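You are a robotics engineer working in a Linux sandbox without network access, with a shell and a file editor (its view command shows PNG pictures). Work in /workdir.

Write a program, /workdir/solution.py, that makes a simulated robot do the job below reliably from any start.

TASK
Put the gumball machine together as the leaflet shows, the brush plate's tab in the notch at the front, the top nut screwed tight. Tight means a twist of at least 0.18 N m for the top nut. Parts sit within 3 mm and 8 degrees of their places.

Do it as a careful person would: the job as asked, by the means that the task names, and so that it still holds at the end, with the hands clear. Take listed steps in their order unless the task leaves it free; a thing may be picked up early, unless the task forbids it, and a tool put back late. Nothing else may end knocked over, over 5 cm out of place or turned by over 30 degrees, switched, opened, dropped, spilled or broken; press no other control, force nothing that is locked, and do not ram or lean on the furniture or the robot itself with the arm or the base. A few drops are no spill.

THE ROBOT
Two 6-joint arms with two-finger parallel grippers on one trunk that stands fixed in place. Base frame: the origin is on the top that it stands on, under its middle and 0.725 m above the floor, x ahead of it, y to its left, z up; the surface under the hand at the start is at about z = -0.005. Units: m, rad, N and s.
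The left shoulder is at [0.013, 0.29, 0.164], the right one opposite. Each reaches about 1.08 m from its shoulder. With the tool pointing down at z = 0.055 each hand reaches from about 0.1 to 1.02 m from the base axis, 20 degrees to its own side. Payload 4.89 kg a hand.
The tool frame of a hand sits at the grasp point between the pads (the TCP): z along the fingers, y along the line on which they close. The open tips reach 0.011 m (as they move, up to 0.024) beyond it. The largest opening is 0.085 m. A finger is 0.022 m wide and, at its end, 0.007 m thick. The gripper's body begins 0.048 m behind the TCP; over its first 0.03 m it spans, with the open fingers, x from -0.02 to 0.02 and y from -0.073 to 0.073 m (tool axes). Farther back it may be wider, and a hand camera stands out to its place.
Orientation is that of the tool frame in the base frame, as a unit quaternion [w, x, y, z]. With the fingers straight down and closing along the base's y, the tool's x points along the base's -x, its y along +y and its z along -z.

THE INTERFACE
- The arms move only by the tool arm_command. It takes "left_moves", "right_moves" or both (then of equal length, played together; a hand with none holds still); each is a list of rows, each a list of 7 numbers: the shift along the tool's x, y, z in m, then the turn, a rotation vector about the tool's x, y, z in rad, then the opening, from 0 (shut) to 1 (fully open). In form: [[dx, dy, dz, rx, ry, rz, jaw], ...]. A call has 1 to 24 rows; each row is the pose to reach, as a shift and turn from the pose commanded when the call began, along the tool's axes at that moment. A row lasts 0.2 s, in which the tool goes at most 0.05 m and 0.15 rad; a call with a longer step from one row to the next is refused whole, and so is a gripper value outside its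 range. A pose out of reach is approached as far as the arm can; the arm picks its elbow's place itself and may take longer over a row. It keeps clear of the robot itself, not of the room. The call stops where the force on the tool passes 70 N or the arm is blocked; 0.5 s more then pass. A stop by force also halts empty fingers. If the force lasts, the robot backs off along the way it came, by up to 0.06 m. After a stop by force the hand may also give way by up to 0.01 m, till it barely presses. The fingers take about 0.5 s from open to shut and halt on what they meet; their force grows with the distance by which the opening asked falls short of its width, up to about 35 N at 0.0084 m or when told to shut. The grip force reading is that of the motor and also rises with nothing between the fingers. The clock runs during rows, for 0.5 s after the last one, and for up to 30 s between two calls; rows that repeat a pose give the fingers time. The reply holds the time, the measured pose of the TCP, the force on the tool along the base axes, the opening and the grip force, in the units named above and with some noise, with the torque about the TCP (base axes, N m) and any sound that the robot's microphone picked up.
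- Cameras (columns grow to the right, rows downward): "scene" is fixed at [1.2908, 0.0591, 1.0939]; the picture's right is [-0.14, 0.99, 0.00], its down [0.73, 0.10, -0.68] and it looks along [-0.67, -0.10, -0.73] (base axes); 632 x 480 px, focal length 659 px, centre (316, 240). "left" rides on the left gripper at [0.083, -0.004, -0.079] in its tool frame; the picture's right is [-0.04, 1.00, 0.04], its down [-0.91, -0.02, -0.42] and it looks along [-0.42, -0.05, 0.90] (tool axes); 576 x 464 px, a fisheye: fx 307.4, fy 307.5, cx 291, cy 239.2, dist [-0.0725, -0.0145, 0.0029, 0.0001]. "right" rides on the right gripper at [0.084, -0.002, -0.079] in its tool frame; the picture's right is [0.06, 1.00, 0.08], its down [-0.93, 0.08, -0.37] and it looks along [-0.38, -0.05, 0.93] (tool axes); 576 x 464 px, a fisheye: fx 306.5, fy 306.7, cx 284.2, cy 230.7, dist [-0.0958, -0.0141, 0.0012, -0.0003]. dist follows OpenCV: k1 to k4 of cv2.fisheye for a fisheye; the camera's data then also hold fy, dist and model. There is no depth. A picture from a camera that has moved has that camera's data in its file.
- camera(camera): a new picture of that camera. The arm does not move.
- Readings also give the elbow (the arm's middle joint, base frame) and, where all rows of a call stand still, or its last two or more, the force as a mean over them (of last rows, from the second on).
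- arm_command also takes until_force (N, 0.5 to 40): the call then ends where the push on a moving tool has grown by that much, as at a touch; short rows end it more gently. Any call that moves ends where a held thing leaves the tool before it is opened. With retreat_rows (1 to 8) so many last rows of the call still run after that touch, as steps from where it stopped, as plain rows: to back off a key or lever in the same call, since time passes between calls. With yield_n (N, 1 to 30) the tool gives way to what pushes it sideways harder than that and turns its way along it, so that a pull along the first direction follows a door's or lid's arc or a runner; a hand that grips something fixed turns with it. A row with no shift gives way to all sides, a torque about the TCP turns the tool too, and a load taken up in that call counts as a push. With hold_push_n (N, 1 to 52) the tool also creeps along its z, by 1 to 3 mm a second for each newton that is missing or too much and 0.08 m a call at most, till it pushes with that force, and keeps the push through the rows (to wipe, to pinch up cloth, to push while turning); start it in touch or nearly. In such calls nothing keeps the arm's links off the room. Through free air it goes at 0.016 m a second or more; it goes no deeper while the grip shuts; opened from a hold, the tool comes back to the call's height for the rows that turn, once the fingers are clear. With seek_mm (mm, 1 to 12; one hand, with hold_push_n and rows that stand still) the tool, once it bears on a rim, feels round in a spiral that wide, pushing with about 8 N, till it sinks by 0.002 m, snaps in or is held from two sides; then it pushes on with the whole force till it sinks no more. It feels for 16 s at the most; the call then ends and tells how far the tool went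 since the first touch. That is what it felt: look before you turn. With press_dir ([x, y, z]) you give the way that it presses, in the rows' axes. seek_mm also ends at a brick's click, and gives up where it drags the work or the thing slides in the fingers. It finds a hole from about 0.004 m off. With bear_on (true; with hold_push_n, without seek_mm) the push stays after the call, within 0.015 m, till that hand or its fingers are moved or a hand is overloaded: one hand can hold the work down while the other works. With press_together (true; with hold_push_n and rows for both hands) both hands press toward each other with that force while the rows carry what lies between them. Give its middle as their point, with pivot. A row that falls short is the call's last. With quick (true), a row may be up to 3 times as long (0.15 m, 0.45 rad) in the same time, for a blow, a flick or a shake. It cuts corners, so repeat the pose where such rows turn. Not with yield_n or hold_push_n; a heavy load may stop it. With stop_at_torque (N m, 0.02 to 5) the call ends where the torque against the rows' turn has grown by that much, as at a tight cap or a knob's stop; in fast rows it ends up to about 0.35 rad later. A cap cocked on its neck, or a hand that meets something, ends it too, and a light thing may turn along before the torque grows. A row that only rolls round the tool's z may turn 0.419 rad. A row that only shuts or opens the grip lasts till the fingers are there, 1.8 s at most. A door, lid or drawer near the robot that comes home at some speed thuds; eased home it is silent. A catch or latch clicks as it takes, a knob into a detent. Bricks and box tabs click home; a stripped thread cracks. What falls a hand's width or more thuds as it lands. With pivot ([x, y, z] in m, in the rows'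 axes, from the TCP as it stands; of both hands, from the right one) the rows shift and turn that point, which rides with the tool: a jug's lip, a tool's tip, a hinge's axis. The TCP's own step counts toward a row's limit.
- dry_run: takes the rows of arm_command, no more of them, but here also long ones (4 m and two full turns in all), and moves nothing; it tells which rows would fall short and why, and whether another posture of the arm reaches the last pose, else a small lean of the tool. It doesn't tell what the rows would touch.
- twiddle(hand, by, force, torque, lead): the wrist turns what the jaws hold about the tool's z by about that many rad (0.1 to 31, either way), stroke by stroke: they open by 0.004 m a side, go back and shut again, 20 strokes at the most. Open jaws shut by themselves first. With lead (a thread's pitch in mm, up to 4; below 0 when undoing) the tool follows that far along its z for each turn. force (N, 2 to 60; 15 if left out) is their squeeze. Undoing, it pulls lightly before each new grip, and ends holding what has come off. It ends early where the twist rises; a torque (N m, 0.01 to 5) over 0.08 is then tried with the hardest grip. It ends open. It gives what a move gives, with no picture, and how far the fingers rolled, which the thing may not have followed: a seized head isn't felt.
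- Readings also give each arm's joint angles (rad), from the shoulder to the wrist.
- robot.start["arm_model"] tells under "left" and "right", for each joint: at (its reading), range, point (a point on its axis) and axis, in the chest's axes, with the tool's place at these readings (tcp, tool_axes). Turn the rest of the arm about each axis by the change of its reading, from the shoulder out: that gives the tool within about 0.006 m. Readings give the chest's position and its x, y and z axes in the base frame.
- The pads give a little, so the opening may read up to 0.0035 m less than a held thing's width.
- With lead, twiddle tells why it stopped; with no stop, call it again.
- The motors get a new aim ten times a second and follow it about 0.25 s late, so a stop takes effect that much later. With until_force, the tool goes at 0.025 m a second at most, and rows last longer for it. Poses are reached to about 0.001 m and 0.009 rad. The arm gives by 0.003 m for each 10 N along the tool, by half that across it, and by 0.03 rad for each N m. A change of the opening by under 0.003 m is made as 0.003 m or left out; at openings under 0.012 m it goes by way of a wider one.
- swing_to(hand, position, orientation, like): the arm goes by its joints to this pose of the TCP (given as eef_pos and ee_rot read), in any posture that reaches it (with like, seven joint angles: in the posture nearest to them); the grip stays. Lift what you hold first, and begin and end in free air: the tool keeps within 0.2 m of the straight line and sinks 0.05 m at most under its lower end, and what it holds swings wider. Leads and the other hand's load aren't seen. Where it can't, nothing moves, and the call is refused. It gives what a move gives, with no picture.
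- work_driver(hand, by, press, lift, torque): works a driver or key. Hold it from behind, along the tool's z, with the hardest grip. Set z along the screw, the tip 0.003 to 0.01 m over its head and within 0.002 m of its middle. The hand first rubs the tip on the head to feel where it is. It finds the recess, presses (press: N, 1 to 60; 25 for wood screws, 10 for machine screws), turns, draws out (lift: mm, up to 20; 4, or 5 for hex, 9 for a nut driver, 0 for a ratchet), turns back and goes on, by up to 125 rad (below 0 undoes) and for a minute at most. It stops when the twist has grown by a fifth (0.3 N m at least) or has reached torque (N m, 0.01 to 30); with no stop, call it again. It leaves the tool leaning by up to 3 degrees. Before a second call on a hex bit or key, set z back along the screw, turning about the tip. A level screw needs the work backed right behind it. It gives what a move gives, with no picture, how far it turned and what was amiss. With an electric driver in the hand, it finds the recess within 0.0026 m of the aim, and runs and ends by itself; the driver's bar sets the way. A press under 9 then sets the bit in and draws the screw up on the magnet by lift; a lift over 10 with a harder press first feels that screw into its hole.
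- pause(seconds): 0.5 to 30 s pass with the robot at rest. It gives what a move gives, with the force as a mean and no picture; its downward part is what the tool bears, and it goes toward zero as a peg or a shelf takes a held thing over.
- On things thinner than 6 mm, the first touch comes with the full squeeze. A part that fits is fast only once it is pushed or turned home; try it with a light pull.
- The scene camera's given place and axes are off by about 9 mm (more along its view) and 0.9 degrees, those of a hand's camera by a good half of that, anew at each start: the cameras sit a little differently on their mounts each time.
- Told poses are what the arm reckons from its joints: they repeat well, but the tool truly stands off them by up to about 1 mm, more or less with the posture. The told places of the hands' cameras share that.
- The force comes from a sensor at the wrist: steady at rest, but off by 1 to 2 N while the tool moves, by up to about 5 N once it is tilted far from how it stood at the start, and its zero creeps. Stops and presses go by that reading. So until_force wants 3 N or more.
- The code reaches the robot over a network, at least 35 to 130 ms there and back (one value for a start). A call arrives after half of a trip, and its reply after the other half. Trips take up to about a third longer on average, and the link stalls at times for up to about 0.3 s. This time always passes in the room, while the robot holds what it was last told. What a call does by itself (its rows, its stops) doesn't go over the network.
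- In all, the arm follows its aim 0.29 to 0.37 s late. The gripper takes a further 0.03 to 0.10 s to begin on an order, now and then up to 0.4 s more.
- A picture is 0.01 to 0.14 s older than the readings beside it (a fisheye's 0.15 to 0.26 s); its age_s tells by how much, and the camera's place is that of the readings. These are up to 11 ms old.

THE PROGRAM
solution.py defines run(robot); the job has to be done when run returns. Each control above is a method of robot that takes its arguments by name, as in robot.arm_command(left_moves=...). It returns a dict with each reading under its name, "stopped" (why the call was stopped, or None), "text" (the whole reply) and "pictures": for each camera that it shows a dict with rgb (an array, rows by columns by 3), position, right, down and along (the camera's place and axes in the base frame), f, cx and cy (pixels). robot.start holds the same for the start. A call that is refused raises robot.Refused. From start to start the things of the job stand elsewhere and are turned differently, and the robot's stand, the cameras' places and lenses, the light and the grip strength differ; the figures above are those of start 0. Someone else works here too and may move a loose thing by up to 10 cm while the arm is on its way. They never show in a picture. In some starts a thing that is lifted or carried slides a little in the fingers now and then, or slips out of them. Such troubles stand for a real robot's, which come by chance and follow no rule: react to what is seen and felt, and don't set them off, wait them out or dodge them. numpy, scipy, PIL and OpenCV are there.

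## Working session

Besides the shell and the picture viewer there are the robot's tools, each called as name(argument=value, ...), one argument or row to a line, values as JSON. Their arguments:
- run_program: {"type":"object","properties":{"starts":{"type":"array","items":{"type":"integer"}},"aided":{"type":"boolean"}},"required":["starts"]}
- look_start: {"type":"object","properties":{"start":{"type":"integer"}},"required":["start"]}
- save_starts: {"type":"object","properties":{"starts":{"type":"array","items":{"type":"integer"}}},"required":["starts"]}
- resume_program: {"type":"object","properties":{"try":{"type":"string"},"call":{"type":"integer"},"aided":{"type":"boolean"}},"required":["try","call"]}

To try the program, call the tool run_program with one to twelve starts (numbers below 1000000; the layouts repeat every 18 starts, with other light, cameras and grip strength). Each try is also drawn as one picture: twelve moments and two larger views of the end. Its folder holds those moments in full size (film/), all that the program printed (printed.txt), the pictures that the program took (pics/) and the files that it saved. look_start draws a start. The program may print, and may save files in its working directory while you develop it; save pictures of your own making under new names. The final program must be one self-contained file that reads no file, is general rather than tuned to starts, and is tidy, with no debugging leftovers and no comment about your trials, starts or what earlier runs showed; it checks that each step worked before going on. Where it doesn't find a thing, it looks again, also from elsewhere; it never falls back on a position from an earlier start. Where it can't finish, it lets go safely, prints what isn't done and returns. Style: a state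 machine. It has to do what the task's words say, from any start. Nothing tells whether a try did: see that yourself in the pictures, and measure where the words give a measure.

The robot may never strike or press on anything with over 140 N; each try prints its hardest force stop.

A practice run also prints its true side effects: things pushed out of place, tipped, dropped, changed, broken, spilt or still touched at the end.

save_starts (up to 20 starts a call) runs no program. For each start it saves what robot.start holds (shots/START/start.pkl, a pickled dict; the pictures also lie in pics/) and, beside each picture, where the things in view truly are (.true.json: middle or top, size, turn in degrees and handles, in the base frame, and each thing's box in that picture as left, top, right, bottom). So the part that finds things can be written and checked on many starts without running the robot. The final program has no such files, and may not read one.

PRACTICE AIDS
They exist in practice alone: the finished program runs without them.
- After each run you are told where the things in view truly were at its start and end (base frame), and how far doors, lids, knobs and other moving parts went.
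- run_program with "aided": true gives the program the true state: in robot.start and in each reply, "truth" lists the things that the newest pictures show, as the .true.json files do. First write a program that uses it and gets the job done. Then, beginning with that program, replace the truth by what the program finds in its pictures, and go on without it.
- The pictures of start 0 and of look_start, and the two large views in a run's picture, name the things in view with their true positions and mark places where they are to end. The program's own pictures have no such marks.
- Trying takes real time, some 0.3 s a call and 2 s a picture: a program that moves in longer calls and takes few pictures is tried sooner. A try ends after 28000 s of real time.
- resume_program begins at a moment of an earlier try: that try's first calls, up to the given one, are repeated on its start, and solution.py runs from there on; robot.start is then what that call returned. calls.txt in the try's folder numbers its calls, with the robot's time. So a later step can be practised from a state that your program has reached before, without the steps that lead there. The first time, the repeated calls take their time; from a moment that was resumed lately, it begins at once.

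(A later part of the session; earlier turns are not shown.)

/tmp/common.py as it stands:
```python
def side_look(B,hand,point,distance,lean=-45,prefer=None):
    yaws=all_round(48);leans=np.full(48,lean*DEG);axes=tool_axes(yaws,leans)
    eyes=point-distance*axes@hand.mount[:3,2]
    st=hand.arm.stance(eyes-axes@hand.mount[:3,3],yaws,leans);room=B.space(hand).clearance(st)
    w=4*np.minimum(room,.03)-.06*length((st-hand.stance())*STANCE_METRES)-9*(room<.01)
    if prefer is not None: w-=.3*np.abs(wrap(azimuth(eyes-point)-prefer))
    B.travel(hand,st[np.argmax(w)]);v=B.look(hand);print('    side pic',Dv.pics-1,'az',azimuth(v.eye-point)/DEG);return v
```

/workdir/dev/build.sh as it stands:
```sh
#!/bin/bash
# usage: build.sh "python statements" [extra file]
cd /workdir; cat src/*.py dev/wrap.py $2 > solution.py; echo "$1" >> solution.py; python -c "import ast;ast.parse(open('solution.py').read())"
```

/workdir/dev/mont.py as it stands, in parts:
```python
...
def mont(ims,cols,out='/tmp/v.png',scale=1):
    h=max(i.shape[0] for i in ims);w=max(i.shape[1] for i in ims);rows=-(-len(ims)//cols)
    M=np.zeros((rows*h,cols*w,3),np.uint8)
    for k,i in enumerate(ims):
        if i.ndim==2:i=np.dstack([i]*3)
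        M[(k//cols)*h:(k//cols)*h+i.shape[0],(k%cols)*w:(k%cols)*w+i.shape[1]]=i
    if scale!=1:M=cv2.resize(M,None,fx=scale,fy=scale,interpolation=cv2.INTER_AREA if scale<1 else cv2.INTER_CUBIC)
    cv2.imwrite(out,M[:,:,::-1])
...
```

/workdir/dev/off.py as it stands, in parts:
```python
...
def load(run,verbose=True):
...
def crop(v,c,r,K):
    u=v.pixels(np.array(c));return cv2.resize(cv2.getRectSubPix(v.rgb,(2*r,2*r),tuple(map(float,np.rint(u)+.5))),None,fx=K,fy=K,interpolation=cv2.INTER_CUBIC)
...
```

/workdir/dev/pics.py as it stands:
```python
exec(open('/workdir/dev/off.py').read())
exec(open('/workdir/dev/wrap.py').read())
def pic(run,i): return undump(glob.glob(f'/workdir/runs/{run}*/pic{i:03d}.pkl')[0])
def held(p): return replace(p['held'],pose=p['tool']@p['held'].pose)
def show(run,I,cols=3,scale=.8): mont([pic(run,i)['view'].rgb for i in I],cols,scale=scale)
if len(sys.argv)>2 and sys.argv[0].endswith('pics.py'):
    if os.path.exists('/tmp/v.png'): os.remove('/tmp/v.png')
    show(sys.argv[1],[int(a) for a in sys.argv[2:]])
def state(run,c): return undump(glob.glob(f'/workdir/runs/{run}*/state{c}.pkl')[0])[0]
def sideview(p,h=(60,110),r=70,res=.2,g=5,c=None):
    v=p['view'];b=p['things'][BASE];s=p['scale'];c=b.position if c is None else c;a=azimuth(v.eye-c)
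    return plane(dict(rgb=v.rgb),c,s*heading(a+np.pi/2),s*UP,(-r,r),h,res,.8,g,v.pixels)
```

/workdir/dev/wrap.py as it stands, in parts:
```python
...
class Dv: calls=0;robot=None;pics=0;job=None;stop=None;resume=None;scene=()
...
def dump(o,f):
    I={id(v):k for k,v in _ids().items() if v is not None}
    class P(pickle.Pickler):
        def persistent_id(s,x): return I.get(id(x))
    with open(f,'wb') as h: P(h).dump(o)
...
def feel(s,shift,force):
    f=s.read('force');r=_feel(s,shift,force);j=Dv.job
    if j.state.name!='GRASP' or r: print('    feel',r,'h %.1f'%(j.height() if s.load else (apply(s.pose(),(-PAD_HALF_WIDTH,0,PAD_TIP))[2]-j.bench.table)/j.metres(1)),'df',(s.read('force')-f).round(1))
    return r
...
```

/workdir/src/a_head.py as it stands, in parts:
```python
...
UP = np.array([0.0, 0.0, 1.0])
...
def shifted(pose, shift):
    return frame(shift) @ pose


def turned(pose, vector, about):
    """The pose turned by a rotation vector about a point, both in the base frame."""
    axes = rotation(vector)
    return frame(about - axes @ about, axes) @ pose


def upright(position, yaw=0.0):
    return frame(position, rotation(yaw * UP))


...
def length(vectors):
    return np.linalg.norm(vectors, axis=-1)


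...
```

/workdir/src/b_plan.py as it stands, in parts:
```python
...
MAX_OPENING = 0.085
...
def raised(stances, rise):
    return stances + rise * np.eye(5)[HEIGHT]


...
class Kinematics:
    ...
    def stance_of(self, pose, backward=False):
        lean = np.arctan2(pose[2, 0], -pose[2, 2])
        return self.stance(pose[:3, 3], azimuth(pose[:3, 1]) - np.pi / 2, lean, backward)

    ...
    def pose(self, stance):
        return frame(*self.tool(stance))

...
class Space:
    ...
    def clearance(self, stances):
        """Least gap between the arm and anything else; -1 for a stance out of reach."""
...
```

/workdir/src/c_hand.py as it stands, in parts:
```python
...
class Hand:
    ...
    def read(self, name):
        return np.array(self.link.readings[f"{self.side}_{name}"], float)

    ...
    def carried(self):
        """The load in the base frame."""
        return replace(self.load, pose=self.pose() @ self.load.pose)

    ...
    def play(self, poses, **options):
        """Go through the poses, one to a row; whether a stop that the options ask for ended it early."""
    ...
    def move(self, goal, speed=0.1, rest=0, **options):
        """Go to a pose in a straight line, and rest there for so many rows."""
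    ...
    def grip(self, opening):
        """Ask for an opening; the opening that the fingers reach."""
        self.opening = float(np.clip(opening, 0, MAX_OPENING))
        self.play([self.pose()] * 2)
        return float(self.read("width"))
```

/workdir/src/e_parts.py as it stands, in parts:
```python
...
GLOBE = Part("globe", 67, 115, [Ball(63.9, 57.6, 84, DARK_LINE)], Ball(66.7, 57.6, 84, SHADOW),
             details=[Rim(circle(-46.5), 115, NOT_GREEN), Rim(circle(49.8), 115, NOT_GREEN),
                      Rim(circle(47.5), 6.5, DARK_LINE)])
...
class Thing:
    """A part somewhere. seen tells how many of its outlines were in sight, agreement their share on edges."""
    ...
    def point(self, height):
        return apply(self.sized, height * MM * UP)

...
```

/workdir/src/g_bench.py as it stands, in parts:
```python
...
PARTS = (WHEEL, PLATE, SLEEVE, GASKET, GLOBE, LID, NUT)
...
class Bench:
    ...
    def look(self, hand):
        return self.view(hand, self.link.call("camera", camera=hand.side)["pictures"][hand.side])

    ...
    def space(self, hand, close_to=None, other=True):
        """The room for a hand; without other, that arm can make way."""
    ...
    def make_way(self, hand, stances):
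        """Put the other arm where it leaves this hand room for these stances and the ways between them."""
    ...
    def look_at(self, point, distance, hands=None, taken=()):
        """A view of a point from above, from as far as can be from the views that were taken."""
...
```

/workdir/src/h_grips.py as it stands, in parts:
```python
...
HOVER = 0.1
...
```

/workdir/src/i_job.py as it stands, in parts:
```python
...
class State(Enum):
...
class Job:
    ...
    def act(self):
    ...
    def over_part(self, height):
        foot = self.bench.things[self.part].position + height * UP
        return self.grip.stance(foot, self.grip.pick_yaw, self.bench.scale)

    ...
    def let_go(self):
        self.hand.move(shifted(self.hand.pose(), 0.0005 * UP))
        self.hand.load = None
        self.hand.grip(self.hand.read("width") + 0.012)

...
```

run_program(
  starts=[0,0,2,3,5,7],
  aided=true,
)

```text
start 0: the program ran to its end; ended at 151 s after 63 calls; force stops 0; side effects: gum globe is still touched; picture: runs/033_start0/film.png
truly, at the start (base frame, m): candy wheel middle [0.52, -0.192, 0.009], turned 179.0 degrees; brush plate middle [0.373, 0.004, 0.003], turned 74.0 degrees; rod sleeve middle [0.24, -0.238, 0.036], turned -81.0 degrees; gasket middle [0.639, -0.306, -0.001], turned -49.0 degrees; globe middle [0.166, 0.175, 0.053], turned -151.0 degrees; gumball machine lid middle [0.489, -0.347, 0.011], turned -23.0 degrees; top nut middle [0.21, -0.124, 0.007], turned 105.0 degrees; leaflet middle [0.356, -0.508, 0.123], turned 146.0 degrees; gumball machine base middle [0.324, -0.137, 0.111], turned -175.0 degrees
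truly, at the end (base frame, m): candy wheel middle [0.52, -0.192, 0.009], turned 179.0 degrees; brush plate middle [0.373, 0.004, 0.003], turned 74.0 degrees; rod sleeve middle [0.24, -0.238, 0.036], turned -81.0 degrees; gasket middle [0.639, -0.306, -0.001], turned -49.0 degrees; globe middle [0.165, 0.174, 0.153], turned -149.0 degrees; gumball machine lid middle [0.489, -0.347, 0.011], turned -23.0 degrees; top nut middle [0.21, -0.124, 0.007], turned 105.0 degrees; gumball machine base middle [0.324, -0.137, 0.111], turned -175.0 degrees; scrap tray middle [-0.124, 0.207, 0.006], turned 142.0 degrees
[call 0 t 0 real 0] 0 SURVEY
[call 31 t 80 real 78] 4 CHOOSE
    grip right (42, -1) -1 yaws 60 375 room 81 
[call 31 t 80 real 79] 4 APPROACH
    fit globe pic 13 agree 0.80 seen 0.83 shift [0.7 1.8 0. ] yaw 0.0 true-est [-1. -1. -1.]
    fit globe pic 14 agree 0.65 seen 0.83 shift [-0.3 -0.   0. ] yaw 0.0 true-est [-1. -1. -1.]
[call 37 t 98 real 91] 4 GRASP
    fit globe pic 15 agree 0.47 seen 0.62 shift [-0.5  1.2  0. ] yaw 0.0 true-est [-0. -1.  0.]
    SLID pic 16 agree 0.49 free 0.49 slide [ 0.8 -0.9 -1.4] turn [-1.  -0.6 -0.9] true-est [-0. -1. -1.]
   t 115.7 0.0044 31.5
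    hold pic 17 agree 0.43 free 0.43 slide [ 0.1 -0.3  0.3] turn [-0.1  0.2 -0.1] true-est [-2. -1. -0.]
   t 122.7 0.0044 31.6
    hold pic 18 agree 0.49 free 0.49 slide [ 0.2 -0.2 -0.6] turn [-0.2 -0.1 -0.2] true-est [-1. -1. -1.]
   t 129.6 0.0036 30.4
    hold pic 19 agree 0.41 free 0.47 slide [-0.3  0.2  1.4] turn [0.4 0.2 0.3] true-est [-2.  0. -2.]
   t 136.6 0.0036 31.2
    hold pic 20 agree 0.47 free 0.53 slide [ 0.2  0.3 -0.7] turn [-0.2  0.4 -0.2] true-est [-1. -2. -2.]
   t 143.6 0.0036 31.0
    SLID pic 21 agree 0.42 free 0.50 slide [-0.4 -0.1  1.5] turn [ 0.5 -0.4  0.5] true-est [-1. -0. -0.]
   t 150.6 0.0036 30.6
    SLID pic 22 agree 0.44 free 0.52 slide [ 0.1 -0.1 -2. ] turn [-0.2  0.4 -0.2] true-est [-1. -2. -3.]

start 2: the program ran to its end; ended at 108 s after 46 calls; force stops 0; side effects: none; picture: runs/033_start2/film.png
truly, at the start (base frame, m): candy wheel middle [0.556, -0.26, 0.014], turned 133.0 degrees; brush plate middle [0.311, -0.02, 0.008], turned -138.0 degrees; rod sleeve middle [0.516, -0.037, 0.043], turned -104.0 degrees; gasket middle [0.782, -0.4, 0.003], turned 8.0 degrees; globe middle [0.165, 0.069, 0.062], turned -151.0 degrees; gumball machine lid middle [0.503, -0.401, 0.016], turned 33.0 degrees; top nut middle [0.267, -0.283, 0.012], turned -42.0 degrees; leaflet middle [0.361, -0.572, 0.131], turned 146.0 degrees; gumball machine base middle [0.381, -0.187, 0.124], turned 163.0 degrees
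truly, at the end (base frame, m): candy wheel middle [0.556, -0.26, 0.014], turned 133.0 degrees; brush plate middle [0.311, -0.02, 0.008], turned -138.0 degrees; rod sleeve middle [0.516, -0.037, 0.043], turned -104.0 degrees; gasket middle [0.782, -0.4, 0.003], turned 8.0 degrees; globe middle [0.161, 0.069, 0.068], turned -151.0 degrees; gumball machine lid middle [0.503, -0.401, 0.016], turned 33.0 degrees; top nut middle [0.267, -0.283, 0.012], turned -42.0 degrees; scrap tray middle [-0.028, 0.179, 0.011], turned 139.0 degrees; thumb nut middle [-0.214, 0.14, 0.013], turned 55.0 degrees; thumb nut middle [-0.166, 0.089, 0.013], turned 58.0 degrees; thumb nut middle [-0.123, 0.045, 0.013], turned 24.0 degrees
[call 0 t 0 real 0] 0 SURVEY
[call 31 t 79 real 90] 4 CHOOSE
    grip right (42, -1) 1 yaws 68 382 room 69 
[call 31 t 79 real 90] 4 APPROACH
    fit globe pic 13 agree 0.88 seen 0.84 shift [-0.5 -0.1  0. ] yaw 0.0 true-est [-0.  1. -1.]
    fit globe pic 14 agree 0.69 seen 0.85 shift [-0.7  0.3  0. ] yaw 0.0 true-est [ 0.  1. -1.]
[call 37 t 95 real 102] 4 GRASP
    fit globe pic 15 agree 0.43 seen 0.63 shift [0.  0.6 0. ] yaw 0.0 true-est [ 0. -0.  0.]
    hold pic 16 agree 0.46 free 0.64 slide [ 0.2  0.  -0.4] turn [ 0.3 -0.2  0.2] true-est [ 0. -0.  0.]
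    ! 46 heard: thud
    ! 46 stopped in row 7 (right hand): the held thing left the tool; the commanded pose is now the measured one
Traceback (most recent call last):
  File "solution.py", line 1962, in run
    try: (probe if 'probe' in globals() else Job.run)(Dv.job)
         ~~~~~~~~~~~~~~~~~~~~~~~~~~~~~~~~~~~~~~~~~~~~^^^^^^^^
  File "solution.py", line 2009, in probe
    h.follow(path,0.14);rep();j.check_hold()
    ~~~~~~~~^^^^^^^^^^^
  File "solution.py", line 486, in follow
    self.play(poses + poses[-1:])
    ~~~~~~~~~^^^^^^^^^^^^^^^^^^^^
  File "solution.py", line 452, in play
    raise Trouble(f"the {self.load.part.name} slipped out of the fingers")
<run_path>.Trouble: the globe slipped out of the fingers

start 3: the program ran to its end; ended at 153 s after 63 calls; force stops 0; side effects: gum globe is still touched; picture: runs/033_start3/film.png
truly, at the start (base frame, m): candy wheel middle [0.448, -0.024, 0.009], turned 105.0 degrees; brush plate middle [0.268, -0.093, 0.004], turned 116.0 degrees; rod sleeve middle [0.361, -0.319, 0.036], turned 82.0 degrees; gasket middle [0.667, -0.366, -0.001], turned -10.0 degrees; globe middle [0.151, 0.087, 0.054], turned 31.0 degrees; gumball machine lid middle [0.563, -0.269, 0.011], turned 130.0 degrees; top nut middle [0.141, -0.203, 0.007], turned -49.0 degrees; leaflet middle [0.329, -0.608, 0.121], turned 141.0 degrees; gumball machine base middle [0.366, -0.188, 0.112], turned 162.0 degrees
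truly, at the end (base frame, m): candy wheel middle [0.448, -0.024, 0.009], turned 105.0 degrees; brush plate middle [0.268, -0.093, 0.004], turned 116.0 degrees; rod sleeve middle [0.361, -0.319, 0.036], turned 82.0 degrees; gasket middle [0.667, -0.366, -0.001], turned -10.0 degrees; globe middle [0.15, 0.087, 0.156], turned 30.0 degrees; gumball machine lid middle [0.563, -0.269, 0.011], turned 130.0 degrees; top nut middle [0.141, -0.203, 0.007], turned -49.0 degrees; scrap tray middle [-0.052, 0.208, 0.008], turned 136.0 degrees; gumball machine base middle [0.366, -0.188, 0.112], turned 162.0 degrees; thumb nut middle [-0.125, 0.081, 0.009], turned 47.0 degrees; thumb nut middle [-0.162, 0.119, 0.009], turned 54.0 degrees; thumb nut middle [-0.202, 0.157, 0.009], turned 17.0 degrees
[call 0 t 0 real 0] 0 SURVEY
[call 31 t 78 real 84] 4 CHOOSE
    grip right (42, -1) -1 yaws 60 367 room 88 
[call 31 t 78 real 84] 4 APPROACH
    fit globe pic 13 agree 0.79 seen 0.85 shift [-1.7  0.9  0. ] yaw 0.0 true-est [ 1.  1. -1.]
    fit globe pic 14 agree 0.67 seen 0.87 shift [0.3 0.3 0. ] yaw 0.0 true-est [ 1.  1. -1.]
[call 37 t 94 real 95] 4 GRASP
    fit globe pic 15 agree 0.49 seen 0.63 shift [-0.1  0.6  0. ] yaw 0.0 true-est [ 1.  0. -0.]
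    hold pic 16 agree 0.45 free 0.46 slide [ 0.6 -0.5 -0.6] turn [-0.7 -0.6 -0.6] true-est [ 0.  0. -1.]
   t 112.6 0.0045 33.1
    hold pic 17 agree 0.49 free 0.50 slide [-0.1 -0.1  0.2] turn [ 0.1 -0.1  0.1] true-est [ 1. -0. -0.]
   t 120.7 0.0045 33.6
    hold pic 18 agree 0.43 free 0.46 slide [ 0.2  0.4 -0.1] turn [-0.2 -0.  -0.2] true-est [ 1. -0. -1.]
   t 128.6 0.0045 33.5
    hold pic 19 agree 0.51 free 0.52 slide [-0.1 -0.3 -0.1] turn [ 0.1 -0.2  0.1] true-est [-0. -0. -1.]
   t 136.6 0.0045 33.5
    hold pic 20 agree 0.45 free 0.45 slide [ 0.1 -0.   0.4] turn [-0.2  0.3 -0.2] true-est [ 1.  1. -1.]
   t 144.5 0.0045 33.9
    hold pic 21 agree 0.51 free 0.52 slide [-0.1 -0.2 -0.2] turn [ 0.2 -0.1  0.2] true-est [ 1. -0. -1.]
   t 152.5 0.0045 33.6
    SLID pic 22 agree 0.55 free 0.53 slide [ 2.9  2.  -1.9] turn [ 0.8 -0.8  0.7] true-est [ 1. -0. -4.]

start 5: the program ran to its end; ended at 115 s after 48 calls; force stops 0; side effects: none; picture: runs/033_start5/film.png
truly, at the start (base frame, m): candy wheel middle [0.668, -0.478, 0.012], turned 141.0 degrees; brush plate middle [0.293, -0.071, 0.007], turned 40.0 degrees; rod sleeve middle [0.536, 0.017, 0.038], turned 91.0 degrees; gasket middle [0.685, -0.123, 0.002], turned -39.0 degrees; globe middle [0.151, 0.11, 0.056], turned 91.0 degrees; gumball machine lid middle [0.537, -0.339, 0.014], turned 11.0 degrees; top nut middle [0.251, -0.171, 0.01], turned 138.0 degrees; leaflet middle [0.376, -0.553, 0.137], turned 146.0 degrees; gumball machine base middle [0.393, -0.158, 0.111], turned 164.0 degrees
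truly, at the end (base frame, m): candy wheel middle [0.668, -0.478, 0.012], turned 141.0 degrees; brush plate middle [0.293, -0.071, 0.007], turned 40.0 degrees; rod sleeve middle [0.536, 0.017, 0.038], turned 91.0 degrees; gasket middle [0.685, -0.123, 0.002], turned -39.0 degrees; globe middle [0.413, 0.037, 0.058], turned 56.0 degrees; gumball machine lid middle [0.537, -0.339, 0.014], turned 11.0 degrees; top nut middle [0.251, -0.171, 0.01], turned 138.0 degrees; scrap tray middle [-0.017, 0.221, 0.011], turned 130.0 degrees; thumb nut middle [-0.117, 0.075, 0.012], turned 68.0 degrees; thumb nut middle [-0.16, 0.113, 0.012], turned 31.0 degrees; thumb nut middle [-0.213, 0.161, 0.012], turned 86.0 degrees
[call 0 t 0 real 0] 0 SURVEY
[call 32 t 80 real 89] 4 CHOOSE
    grip right (42, -1) 1 yaws 68 382 room 61 
[call 32 t 80 real 89] 4 APPROACH
    fit globe pic 13 agree 0.87 seen 0.84 shift [-0.3 -0.   0. ] yaw 0.0 true-est [ 1. -1.  1.]
    fit globe pic 14 agree 0.65 seen 0.83 shift [-0.1 -0.4  0. ] yaw 0.0 true-est [ 1. -0.  1.]
[call 39 t 102 real 103] 4 GRASP
    fit globe pic 15 agree 0.40 seen 0.59 shift [ 1.8 -2.1  0. ] yaw 0.0 true-est [0. 2. 3.]
    SLID pic 16 agree 0.67 free 0.72 slide [ 1.3  2.9 -3.3] turn [ 1.7 -0.3  1.6] true-est [ 0. -1. -1.]
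    ! 48 heard: thud
    ! 48 stopped in row 6 (right hand): the held thing left the tool; the commanded pose is now the measured one
Traceback (most recent call last):
  File "solution.py", line 1962, in run
    try: (probe if 'probe' in globals() else Job.run)(Dv.job)
         ~~~~~~~~~~~~~~~~~~~~~~~~~~~~~~~~~~~~~~~~~~~~^^^^^^^^
  File "solution.py", line 2009, in probe
    h.follow(path,0.14);rep();j.check_hold()
    ~~~~~~~~^^^^^^^^^^^
  File "solution.py", line 486, in follow
    self.play(poses + poses[-1:])
    ~~~~~~~~~^^^^^^^^^^^^^^^^^^^^
  File "solution.py", line 452, in play
    raise Trouble(f"the {self.load.part.name} slipped out of the fingers")
<run_path>.Trouble: the globe slipped out of the fingers

start 7: the program ran to its end; ended at 147 s after 63 calls; force stops 0; side effects: gum globe is still touched; picture: runs/033_start7/film.png
truly, at the start (base frame, m): candy wheel middle [0.471, 0.114, 0.008], turned -160.0 degrees; brush plate middle [0.107, 0.06, 0.003], turned -89.0 degrees; rod sleeve middle [0.38, -0.009, 0.034], turned -150.0 degrees; gasket middle [-0.02, -0.168, -0.002], turned -37.0 degrees; globe middle [0.569, 0.221, 0.051], turned -57.0 degrees; gumball machine lid middle [0.207, 0.298, 0.01], turned 108.0 degrees; top nut middle [0.388, 0.221, 0.006], turned -72.0 degrees; thumb nut middle [0.528, 0.587, 0.008], turned -75.0 degrees; scrap tray middle [0.639, 0.536, 0.007], turned 38.0 degrees; thumb nut middle [0.573, 0.626, 0.008], turned -80.0 degrees; thumb nut middle [0.631, 0.674, 0.008], turned -95.0 degrees; clamp plate middle [0.703, 0.758, 0.002], turned 104.0 degrees; leaflet middle [0.547, 0.857, 0.123], turned 45.0 degrees
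truly, at the end (base frame, m): candy wheel middle [0.471, 0.114, 0.008], turned -160.0 degrees; brush plate middle [0.107, 0.06, 0.003], turned -89.0 degrees; rod sleeve middle [0.38, -0.009, 0.034], turned -150.0 degrees; gasket middle [-0.02, -0.168, -0.002], turned -37.0 degrees; globe middle [0.637, 0.222, 0.152], turned -58.0 degrees; gumball machine lid middle [0.207, 0.298, 0.01], turned 108.0 degrees; top nut middle [0.388, 0.221, 0.006], turned -72.0 degrees; gumball machine base middle [0.274, 0.094, 0.107], turned 102.0 degrees; scrap tray middle [0.639, 0.536, 0.007], turned 38.0 degrees
[call 0 t 0 real 0] 0 SURVEY
[call 31 t 80 real 89] 4 CHOOSE
    grip right (42, -1) -1 yaws 338 368 room 88 
[call 31 t 80 real 89] 4 APPROACH
    fit globe pic 13 agree 0.78 seen 0.84 shift [ 0.6 -0.7  0. ] yaw 0.0 true-est [-1. -0.  0.]
    fit globe pic 14 agree 0.02 seen 0.86 shift [-0.8 -1.4  0. ] yaw 0.0 true-est [68.  2.  0.]
the globe is not where it was
[call 39 t 98 real 104] 4 CHOOSE
    grip right (42, -1) -1 yaws 322 368 room 94 
[call 39 t 98 real 104] 4 APPROACH
    fit globe pic 17 agree 0.84 seen 0.84 shift [ 1.6 -0.8  0. ] yaw 0.0 true-est [-1.  1.  0.]
    fit globe pic 18 agree 0.71 seen 0.85 shift [ 0.2 -0.5  0. ] yaw 0.0 true-est [-1.  1.  0.]
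[call 43 t 104 real 109] 4 GRASP
    fit globe pic 19 agree 0.64 seen 0.60 shift [0.5 0.2 0. ] yaw 0.0 true-est [-1. -0.  1.]
    SLID pic 20 agree 0.83 free 0.84 slide [ 1.  -1.4 -1.4] turn [-1.3 -0.2 -1.1] true-est [-1.  1.  0.]
   t 119.1 0.0043 32.0
    hold pic 21 agree 0.62 free 0.63 slide [-0.   0.3 -0.4] turn [ 0.  -0.3  0. ] true-est [-1. -1. -0.]
   t 124.6 0.0043 31.9
    hold pic 22 agree 0.81 free 0.83 slide [ 0.1 -0.1  0.1] turn [-0.1  0.1 -0.1] true-est [-1.  1.  0.]
   t 130.1 0.0043 31.8
    hold pic 23 agree 0.64 free 0.68 slide [ 0.1 -0.1 -0.1] turn [-0.2 -0.1 -0.2] true-est [-1. -0. -0.]
   t 135.6 0.0043 31.5
    hold pic 24 agree 0.78 free 0.80 slide [-0.1  0.  -0.1] turn [0.1 0.2 0.1] true-est [-1.  1. -1.]
   t 141.1 0.0043 31.5
    hold pic 25 agree 0.69 free 0.69 slide [0.  0.2 0.1] turn [-0.  -0.2 -0. ] true-est [-1. -0. -1.]
   t 146.6 0.0043 31.4
    hold pic 26 agree 0.81 free 0.81 slide [ 0.3 -0.4  0.1] turn [-0.3  0.3 -0.3] true-est [-1.  1. -0.]
```

```bash
cd /workdir && for r in 031_start0:200:202 033_start2:44:46 033_start5:46:48; do IFS=: read d a b <<< $r; echo == $d; awk -v a="$a" -v b="$b" '/^--- /{p=($2==a||$2==b)} p' runs/$d/replies.txt | grep -v -e left_ -e chest -e joint -e elbow; done; ls runs/033_start5/film
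```

```text
== 031_start0
--- 200 arm_command {}
time: 435.3
right_eef_pos: [0.2136, 0.1589, 0.2244]
right_ee_rot: [-0.313, -0.467, 0.808, -0.178]
right_force: [0.0, -1.4, -1.6]
right_moment: [0.13, -0.04, -0.08]
right_width: 0.0044
right_grasp_force: 31.5
--- 202 arm_command {}
time: 437.5
right_eef_pos: [0.263, 0.0652, 0.2767]
right_ee_rot: [-0.325, -0.406, 0.84, -0.156]
right_force: [-0.2, -0.4, 0.1]
right_moment: [0.06, 0.01, 0.0]
right_width: 0.0
right_grasp_force: 25.5
heard: thud
stopped in row 6 (right hand): the held thing left the tool; the commanded pose is now the measured one
== 033_start2
--- 44 arm_command {}
time: 105.5
right_eef_pos: [0.1192, 0.0968, 0.2371]
right_ee_rot: [-0.298, -0.521, 0.774, -0.2]
right_force: [0.6, 2.1, 0.9]
right_moment: [0.06, 0.12, -0.02]
right_width: 0.0049
right_grasp_force: 32.0
--- 46 arm_command {}
time: 107.6
right_eef_pos: [0.1188, 0.0973, 0.3818]
right_ee_rot: [-0.296, -0.52, 0.775, -0.2]
right_force: [0.5, 0.7, 1.4]
right_moment: [0.05, 0.05, -0.06]
right_width: 0.0
right_grasp_force: 28.2
heard: thud
stopped in row 7 (right hand): the held thing left the tool; the commanded pose is now the measured one
== 033_start5
--- 46 arm_command {}
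time: 112.3
right_eef_pos: [0.1097, 0.1363, 0.224]
right_ee_rot: [-0.298, -0.519, 0.776, -0.199]
right_force: [-0.9, 1.4, -1.2]
right_moment: [-0.1, -0.02, 0.1]
right_width: 0.0048
right_grasp_force: 28.1
--- 48 arm_command {}
time: 114.5
right_eef_pos: [0.1096, 0.1361, 0.3444]
right_ee_rot: [-0.297, -0.519, 0.776, -0.2]
right_force: [-0.6, 1.1, 0.0]
right_moment: [-0.13, -0.03, 0.06]
right_width: 0.0
right_grasp_force: 22.6
heard: thud
stopped in row 6 (right hand): the held thing left the tool; the commanded pose is now the measured one
00_0s.png
01_6s.png
02_22s.png
03_30s.png
04_44s.png
05_52s.png
06_74s.png
07_80s.png
08_96s.png
09_102s.png
10_114s.png
11_115s.png
```

View /workdir/runs/033_start5/film.png

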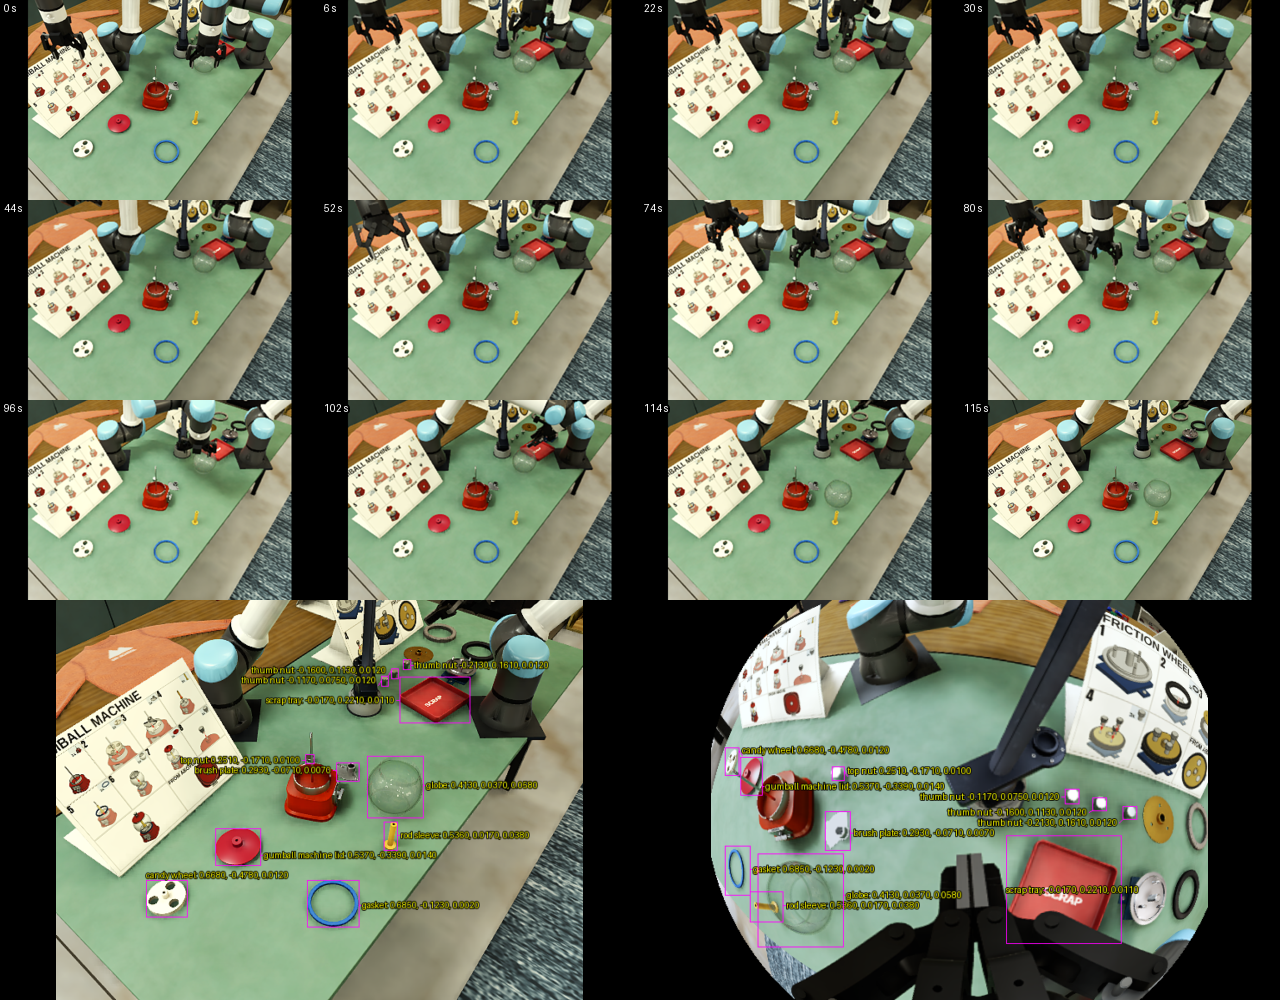

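```bash
cd /workdir && cat > /tmp/p.py <<'E'
def probe(j):
    B=j.bench;j.state=j.act();B.built+=list(PARTS[:4])
    j.state=j.act();h=j.hand;B.make_way(h,[j.over_part(HOVER),j.over_part(0)])
    g=B.things[GLOBE]
    try: side_look(B,h,g.point(58),0.2,-50)
    except Trouble as e: print(e)
    while j.state not in(State.CARRY,State.RECOVER): j.state=j.act()
    h=j.hand;c=h.carried().point(57.6);y=h.pose()[:3,1]
    goal=turned(h.pose(),-np.pi/2*y,c);st=h.arm.stance_of(goal)
    print('room',B.space(h).clearance(np.array([st,raised(st,-.07)])))
    h.play([turned(h.pose(),-s*np.pi/2*y,c) for s in np.linspace(.04,1,24)])
    B.look(h);h.move(shifted(h.pose(),-.07*UP));h.feel(-.04*UP,3);t=h.carried();j.let_go();print('POSE',t.pose.tolist());B.things[GLOBE]=t;B.look(h)
    h.move(shifted(h.pose(),-.05*h.pose()[:3,2]));h.grip(MAX_OPENING);B.look(h);h.move(shifted(h.pose(),.1*UP));B.look(h)
    c=t.point(57.6);B.things[GLOBE]=Thing(GLOBE,upright((*c[:2],B.table+.01)),B.scale);V=[]
    for d in(.36,.3,.3,.22,.22,.22): V.append(B.look_at(c,d,taken=V));print(Dv.pics-1,[(x['centre'],x['size']) for x in Dv.truth if x['name']=='globe'],c)
    pickle.dump(t.pose,open('lying.pkl','wb'))
E
dev/build.sh "" "/tmp/common.py /tmp/p.py"
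```

```text
(no output)
```

run_program(
  starts=[7,22,1],
  aided=true,
)

```text
start 7: the program ran to its end; ended at 160 s after 73 calls; force stops 0; side effects: none; picture: runs/034_start7/film.png
truly, at the start (base frame, m): candy wheel middle [0.471, 0.114, 0.008], turned -160.0 degrees; brush plate middle [0.107, 0.06, 0.003], turned -89.0 degrees; rod sleeve middle [0.38, -0.009, 0.034], turned -150.0 degrees; gasket middle [-0.02, -0.168, -0.002], turned -37.0 degrees; globe middle [0.569, 0.221, 0.051], turned -57.0 degrees; gumball machine lid middle [0.207, 0.298, 0.01], turned 108.0 degrees; top nut middle [0.388, 0.221, 0.006], turned -72.0 degrees; thumb nut middle [0.528, 0.587, 0.008], turned -75.0 degrees; scrap tray middle [0.639, 0.536, 0.007], turned 38.0 degrees; thumb nut middle [0.573, 0.626, 0.008], turned -80.0 degrees; thumb nut middle [0.631, 0.674, 0.008], turned -95.0 degrees; clamp plate middle [0.703, 0.758, 0.002], turned 104.0 degrees; leaflet middle [0.547, 0.857, 0.123], turned 45.0 degrees
truly, at the end (base frame, m): candy wheel middle [0.471, 0.114, 0.008], turned -160.0 degrees; brush plate middle [0.107, 0.06, 0.003], turned -89.0 degrees; rod sleeve middle [0.38, -0.009, 0.034], turned -150.0 degrees; gasket middle [-0.02, -0.168, -0.002], turned -37.0 degrees; globe middle [0.571, 0.225, 0.061], turned -107.0 degrees; gumball machine lid middle [0.207, 0.298, 0.01], turned 108.0 degrees; top nut middle [0.388, 0.221, 0.006], turned -72.0 degrees; scrap tray middle [0.639, 0.536, 0.007], turned 38.0 degrees; gumball machine base middle [0.274, 0.094, 0.107], turned 102.0 degrees; thumb nut middle [0.528, 0.587, 0.008], turned -75.0 degrees; thumb nut middle [0.573, 0.626, 0.008], turned -80.0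 degrees
[call 0 t 0 real 0] 0 SURVEY
[call 31 t 79 real 72] 4 CHOOSE
    grip right (42, -1) -1 yaws 338 368 room 88 
no free way for the right arm
[call 31 t 79 real 72] 4 APPROACH
    fit globe pic 13 agree 0.77 seen 0.85 shift [ 0.7 -0.9  0. ] yaw 0.0 true-est [-1. -0. -0.]
    fit globe pic 14 agree 0.74 seen 0.85 shift [ 0.4 -0.2  0. ] yaw 0.0 true-est [-2. -0. -0.]
[call 35 t 90 real 80] 4 GRASP
    fit globe pic 15 agree 0.65 seen 0.59 shift [ 1.7 -0.5  0. ] yaw 0.0 true-est [-1.  0.  1.]
    SLID pic 16 agree 0.82 free 0.84 slide [ 0.9 -1.4 -1.2] turn [-1.2 -0.4 -1.1] true-est [-1.  1. -0.]
room [0.05   0.0111]
    feel True h 70.0 df [ 0.8 -0.2  1. ]
POSE [[0.126553562739866, 0.32982712766646627, -0.9355203159809707, 0.6267332982205152], [0.36677554744681984, 0.8607084784175583, 0.35306743403380714, 0.20137823564397989], [0.9216614853366346, -0.3878079177059434, -0.012046800888529432, 0.06342141503533377], [0.0, 0.0, 0.0, 1.0]]
21 [([0.571, 0.225, 0.061], [0.133, 0.133, 0.113])] [0.573  0.2216 0.0627]
22 [([0.571, 0.225, 0.061], [0.133, 0.133, 0.113])] [0.573  0.2216 0.0627]
23 [([0.571, 0.225, 0.061], [0.133, 0.133, 0.113])] [0.573  0.2216 0.0627]
24 [([0.571, 0.225, 0.061], [0.133, 0.133, 0.113])] [0.573  0.2216 0.0627]
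25 [([0.571, 0.225, 0.061], [0.133, 0.133, 0.113])] [0.573  0.2216 0.0627]
26 [([0.571, 0.225, 0.061], [0.133, 0.133, 0.113])] [0.573  0.2216 0.0627]

start 22: the program ran to its end; ended at 99 s after 44 calls; force stops 0; side effects: gum globe is still touched; picture: runs/034_start22/film.png
truly, at the start (base frame, m): candy wheel middle [0.716, -0.394, 0.008], turned -66.0 degrees; brush plate middle [0.785, -0.167, 0.003], turned -48.0 degrees; rod sleeve middle [0.495, -0.259, 0.036], turned -133.0 degrees; gasket middle [0.699, -0.649, -0.002], turned 154.0 degrees; globe middle [0.542, 0.045, 0.054], turned -3.0 degrees; gumball machine lid middle [0.555, -0.48, 0.01], turned -31.0 degrees; top nut middle [0.689, -0.059, 0.006], turned 88.0 degrees; gumball machine base middle [0.63, -0.251, 0.113], turned 41.0 degrees; thumb nut middle [0.503, 0.286, 0.007], turned -40.0 degrees; scrap tray middle [0.707, 0.275, 0.007], turned 116.0 degrees; thumb nut middle [0.529, 0.345, 0.007], turned -26.0 degrees
truly, at the end (base frame, m): candy wheel middle [0.716, -0.394, 0.008], turned -66.0 degrees; brush plate middle [0.785, -0.167, 0.003], turned -48.0 degrees; rod sleeve middle [0.495, -0.259, 0.036], turned -133.0 degrees; gasket middle [0.699, -0.649, -0.002], turned 154.0 degrees; globe middle [0.542, 0.048, 0.156], turned 16.0 degrees; gumball machine lid middle [0.555, -0.48, 0.01], turned -31.0 degrees; top nut middle [0.689, -0.059, 0.006], turned 88.0 degrees; thumb nut middle [0.503, 0.286, 0.007], turned -40.0 degrees; gumball machine base middle [0.63, -0.251, 0.113], turned 41.0 degrees; thumb nut middle [0.529, 0.345, 0.007], turned -26.0 degrees; scrap tray middle [0.707, 0.275, 0.007], turned 116.0 degrees; thumb nut middle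 [0.513, 0.419, 0.007], turned -40.0 degrees
[call 0 t 0 real 0] 0 SURVEY
[call 31 t 77 real 70] 4 CHOOSE
    grip right (42, -1) -1 yaws 338 668 room 63 
no free way for the right arm
[call 31 t 77 real 70] 4 APPROACH
    fit globe pic 13 agree 0.86 seen 0.81 shift [-0.7  0.6  0. ] yaw 0.0 true-est [ 0. -1. -0.]
    fit globe pic 14 agree 0.69 seen 0.79 shift [0.2 0.1 0. ] yaw 0.0 true-est [ 0. -1. -0.]
[call 35 t 84 real 76] 4 GRASP
    fit globe pic 15 agree 0.45 seen 0.60 shift [-0.1  2.6  0. ] yaw 0.0 true-est [ 1. -1.  2.]
    SLID pic 16 agree 0.46 free 0.66 slide [ 0.4 -1.1 -1.4] turn [-0.5 -0.1 -0.4] true-est [ 1. -1.  1.]
room [0.032  0.0102]
Traceback (most recent call last):
  File "solution.py", line 1962, in run
    try: (probe if 'probe' in globals() else Job.run)(Dv.job)
         ~~~~~~~~~~~~~~~~~~~~~~~~~~~~~~~~~~~~~~~~~~~~^^^^^^^^
  File "solution.py", line 2019, in probe
    h.play([turned(h.pose(),-s*np.pi/2*y,c) for s in np.linspace(.04,1,24)])
    ~~~~~~^^^^^^^^^^^^^^^^^^^^^^^^^^^^^^^^^^^^^^^^^^^^^^^^^^^^^^^^^^^^^^^^^^
  File "solution.py", line 458, in play
    raise Trouble(f"the {self.side} arm fell short")
<run_path>.Trouble: the right arm fell short

start 1: the program ran to its end; ended at 161 s after 73 calls; force stops 0; side effects: none; picture: runs/034_start1/film.png
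truly, at the start (base frame, m): candy wheel middle [0.226, -0.279, 0.009], turned 146.0 degrees; brush plate middle [0.273, -0.051, 0.004], turned 157.0 degrees; rod sleeve middle [0.496, -0.221, 0.037], turned 144.0 degrees; gasket middle [0.762, -0.349, -0.001], turned 98.0 degrees; globe middle [0.175, 0.133, 0.056], turned 65.0 degrees; gumball machine lid middle [0.462, -0.427, 0.011], turned 150.0 degrees; top nut middle [0.147, -0.052, 0.007], turned 162.0 degrees; leaflet middle [0.338, -0.6, 0.118], turned 130.0 degrees; gumball machine base middle [0.345, -0.166, 0.116], turned 121.0 degrees
truly, at the end (base frame, m): candy wheel middle [0.226, -0.279, 0.009], turned 146.0 degrees; brush plate middle [0.273, -0.051, 0.004], turned 157.0 degrees; rod sleeve middle [0.496, -0.221, 0.037], turned 144.0 degrees; gasket middle [0.762, -0.349, -0.001], turned 98.0 degrees; globe middle [0.166, 0.134, 0.067], turned 157.0 degrees; gumball machine lid middle [0.462, -0.427, 0.011], turned 150.0 degrees; top nut middle [0.147, -0.052, 0.007], turned 162.0 degrees; scrap tray middle [-0.1, 0.21, 0.007], turned -174.0 degrees; gumball machine base middle [0.345, -0.166, 0.116], turned 121.0 degrees; thumb nut middle [-0.172, 0.076, 0.008], turned 23.0 degrees; thumb nut middle [-0.215, 0.117, 0.008], turned 11.0 degrees
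[call 0 t 0 real 0] 0 SURVEY
[call 31 t 78 real 71] 4 CHOOSE
    grip right (42, -1) -1 yaws 60 375 room 90 
no free way for the right arm
[call 32 t 85 real 75] 4 APPROACH
    fit globe pic 13 agree 0.83 seen 0.81 shift [-1.5  1.   0. ] yaw 0.0 true-est [ 1.  0. -1.]
    fit globe pic 14 agree 0.56 seen 0.80 shift [1.4 0.2 0. ] yaw 0.0 true-est [-0. -0. -1.]
[call 37 t 95 real 83] 4 GRASP
    fit globe pic 15 agree 0.60 seen 0.58 shift [0.5 1.2 0. ] yaw 0.0 true-est [ 0. -0.  0.]
    hold pic 16 agree 0.57 free 0.63 slide [0.2 0.5 1.3] turn [-0.3 -0.6 -0.3] true-est [ 1. -1. -0.]
room [0.0662 0.0082]
    feel True h 69.9 df [ 0.4 -0.1 -0.3]
POSE [[0.7519232389570837, -0.43887409362670016, -0.49193594365489396, 0.20560919434151959], [-0.4347407469806474, 0.2308624864530609, -0.8704613691964849, 0.18850164493686694], [0.4955924995709656, 0.8683847317243967, -0.01720558272625492, 0.07026130220712554], [0.0, 0.0, 0.0, 1.0]]
21 [([0.166, 0.134, 0.067], [0.143, 0.143, 0.122])] [0.1754 0.135  0.0692]
22 [([0.166, 0.134, 0.067], [0.143, 0.143, 0.122])] [0.1754 0.135  0.0692]
23 [([0.166, 0.134, 0.067], [0.143, 0.143, 0.122])] [0.1754 0.135  0.0692]
24 [([0.166, 0.134, 0.067], [0.143, 0.143, 0.122])] [0.1754 0.135  0.0692]
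25 [([0.166, 0.134, 0.067], [0.143, 0.143, 0.122])] [0.1754 0.135  0.0692]
26 [([0.166, 0.134, 0.067], [0.143, 0.143, 0.122])] [0.1754 0.135  0.0692]
```

```bash
cd /workdir && cat dev/mont.py; cat > /tmp/a.py <<'E'
exec(open('/workdir/dev/pics.py').read())
ims=[]
for run in('034_start7','034_start1'):
    T=pickle.load(open(f'runs/{run}/lying.pkl','rb'))
    for i in (20,21,22,23,24,25,26,14):
        p=pic(run,i);v=p['view'];t=Thing(GLOBE,T,p['scale']) if i>15 else p['things'][GLOBE];c=t.point(57.6);r=int(.085*307/length(v.eye-c))
        ims.append(cv2.resize(crop(v,c,r,2),(400,400),interpolation=cv2.INTER_CUBIC))
mont(ims,4)
E
rm -f /tmp/v.png; python /tmp/a.py; tail -22 runs/034_start22/replies.txt | grep -v left_
```

```text
import sys,numpy as np,cv2
def mont(ims,cols,out='/tmp/v.png',scale=1):
    h=max(i.shape[0] for i in ims);w=max(i.shape[1] for i in ims);rows=-(-len(ims)//cols)
    M=np.zeros((rows*h,cols*w,3),np.uint8)
    for k,i in enumerate(ims):
        if i.ndim==2:i=np.dstack([i]*3)
        M[(k//cols)*h:(k//cols)*h+i.shape[0],(k%cols)*w:(k%cols)*w+i.shape[1]]=i
    if scale!=1:M=cv2.resize(M,None,fx=scale,fy=scale,interpolation=cv2.INTER_AREA if scale<1 else cv2.INTER_CUBIC)
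    cv2.imwrite(out,M[:,:,::-1])
if __name__=='__main__':
    mont([cv2.imread(f)[:,:,::-1] for f in sys.argv[3:]],int(sys.argv[1]),scale=float(sys.argv[2]))
--- 44 arm_command {}
time: 98.8
right_eef_pos: [0.4679, 0.0211, 0.1971]
right_ee_rot: [0.169, 0.193, 0.966, -0.031]
right_force: [1.1, 0.9, -2.0]
right_moment: [-0.16, 0.24, -0.05]
right_width: 0.0048
right_grasp_force: 31.2
right_joint angles: [0.723, 0.255, 0.0, 1.754, 2.169, 1.878, 1.094]
right_elbow: [0.1357, -0.344, 0.5748]
right hand out of reach, approached as far as the arm can: row 18 (row 18: the arm would meet the other arm; short by 0.007 m and 0.105 rad)
right joints allow a turn about the tool's z of: [1.92, -4.014]
chest position: [-0.0001, 0.0001, 0.164]
chest axes: [[1.0, 0.0, 0.0], [0.0, 1.0, 0.0], [0.0, 0.0, 1.0]]
```

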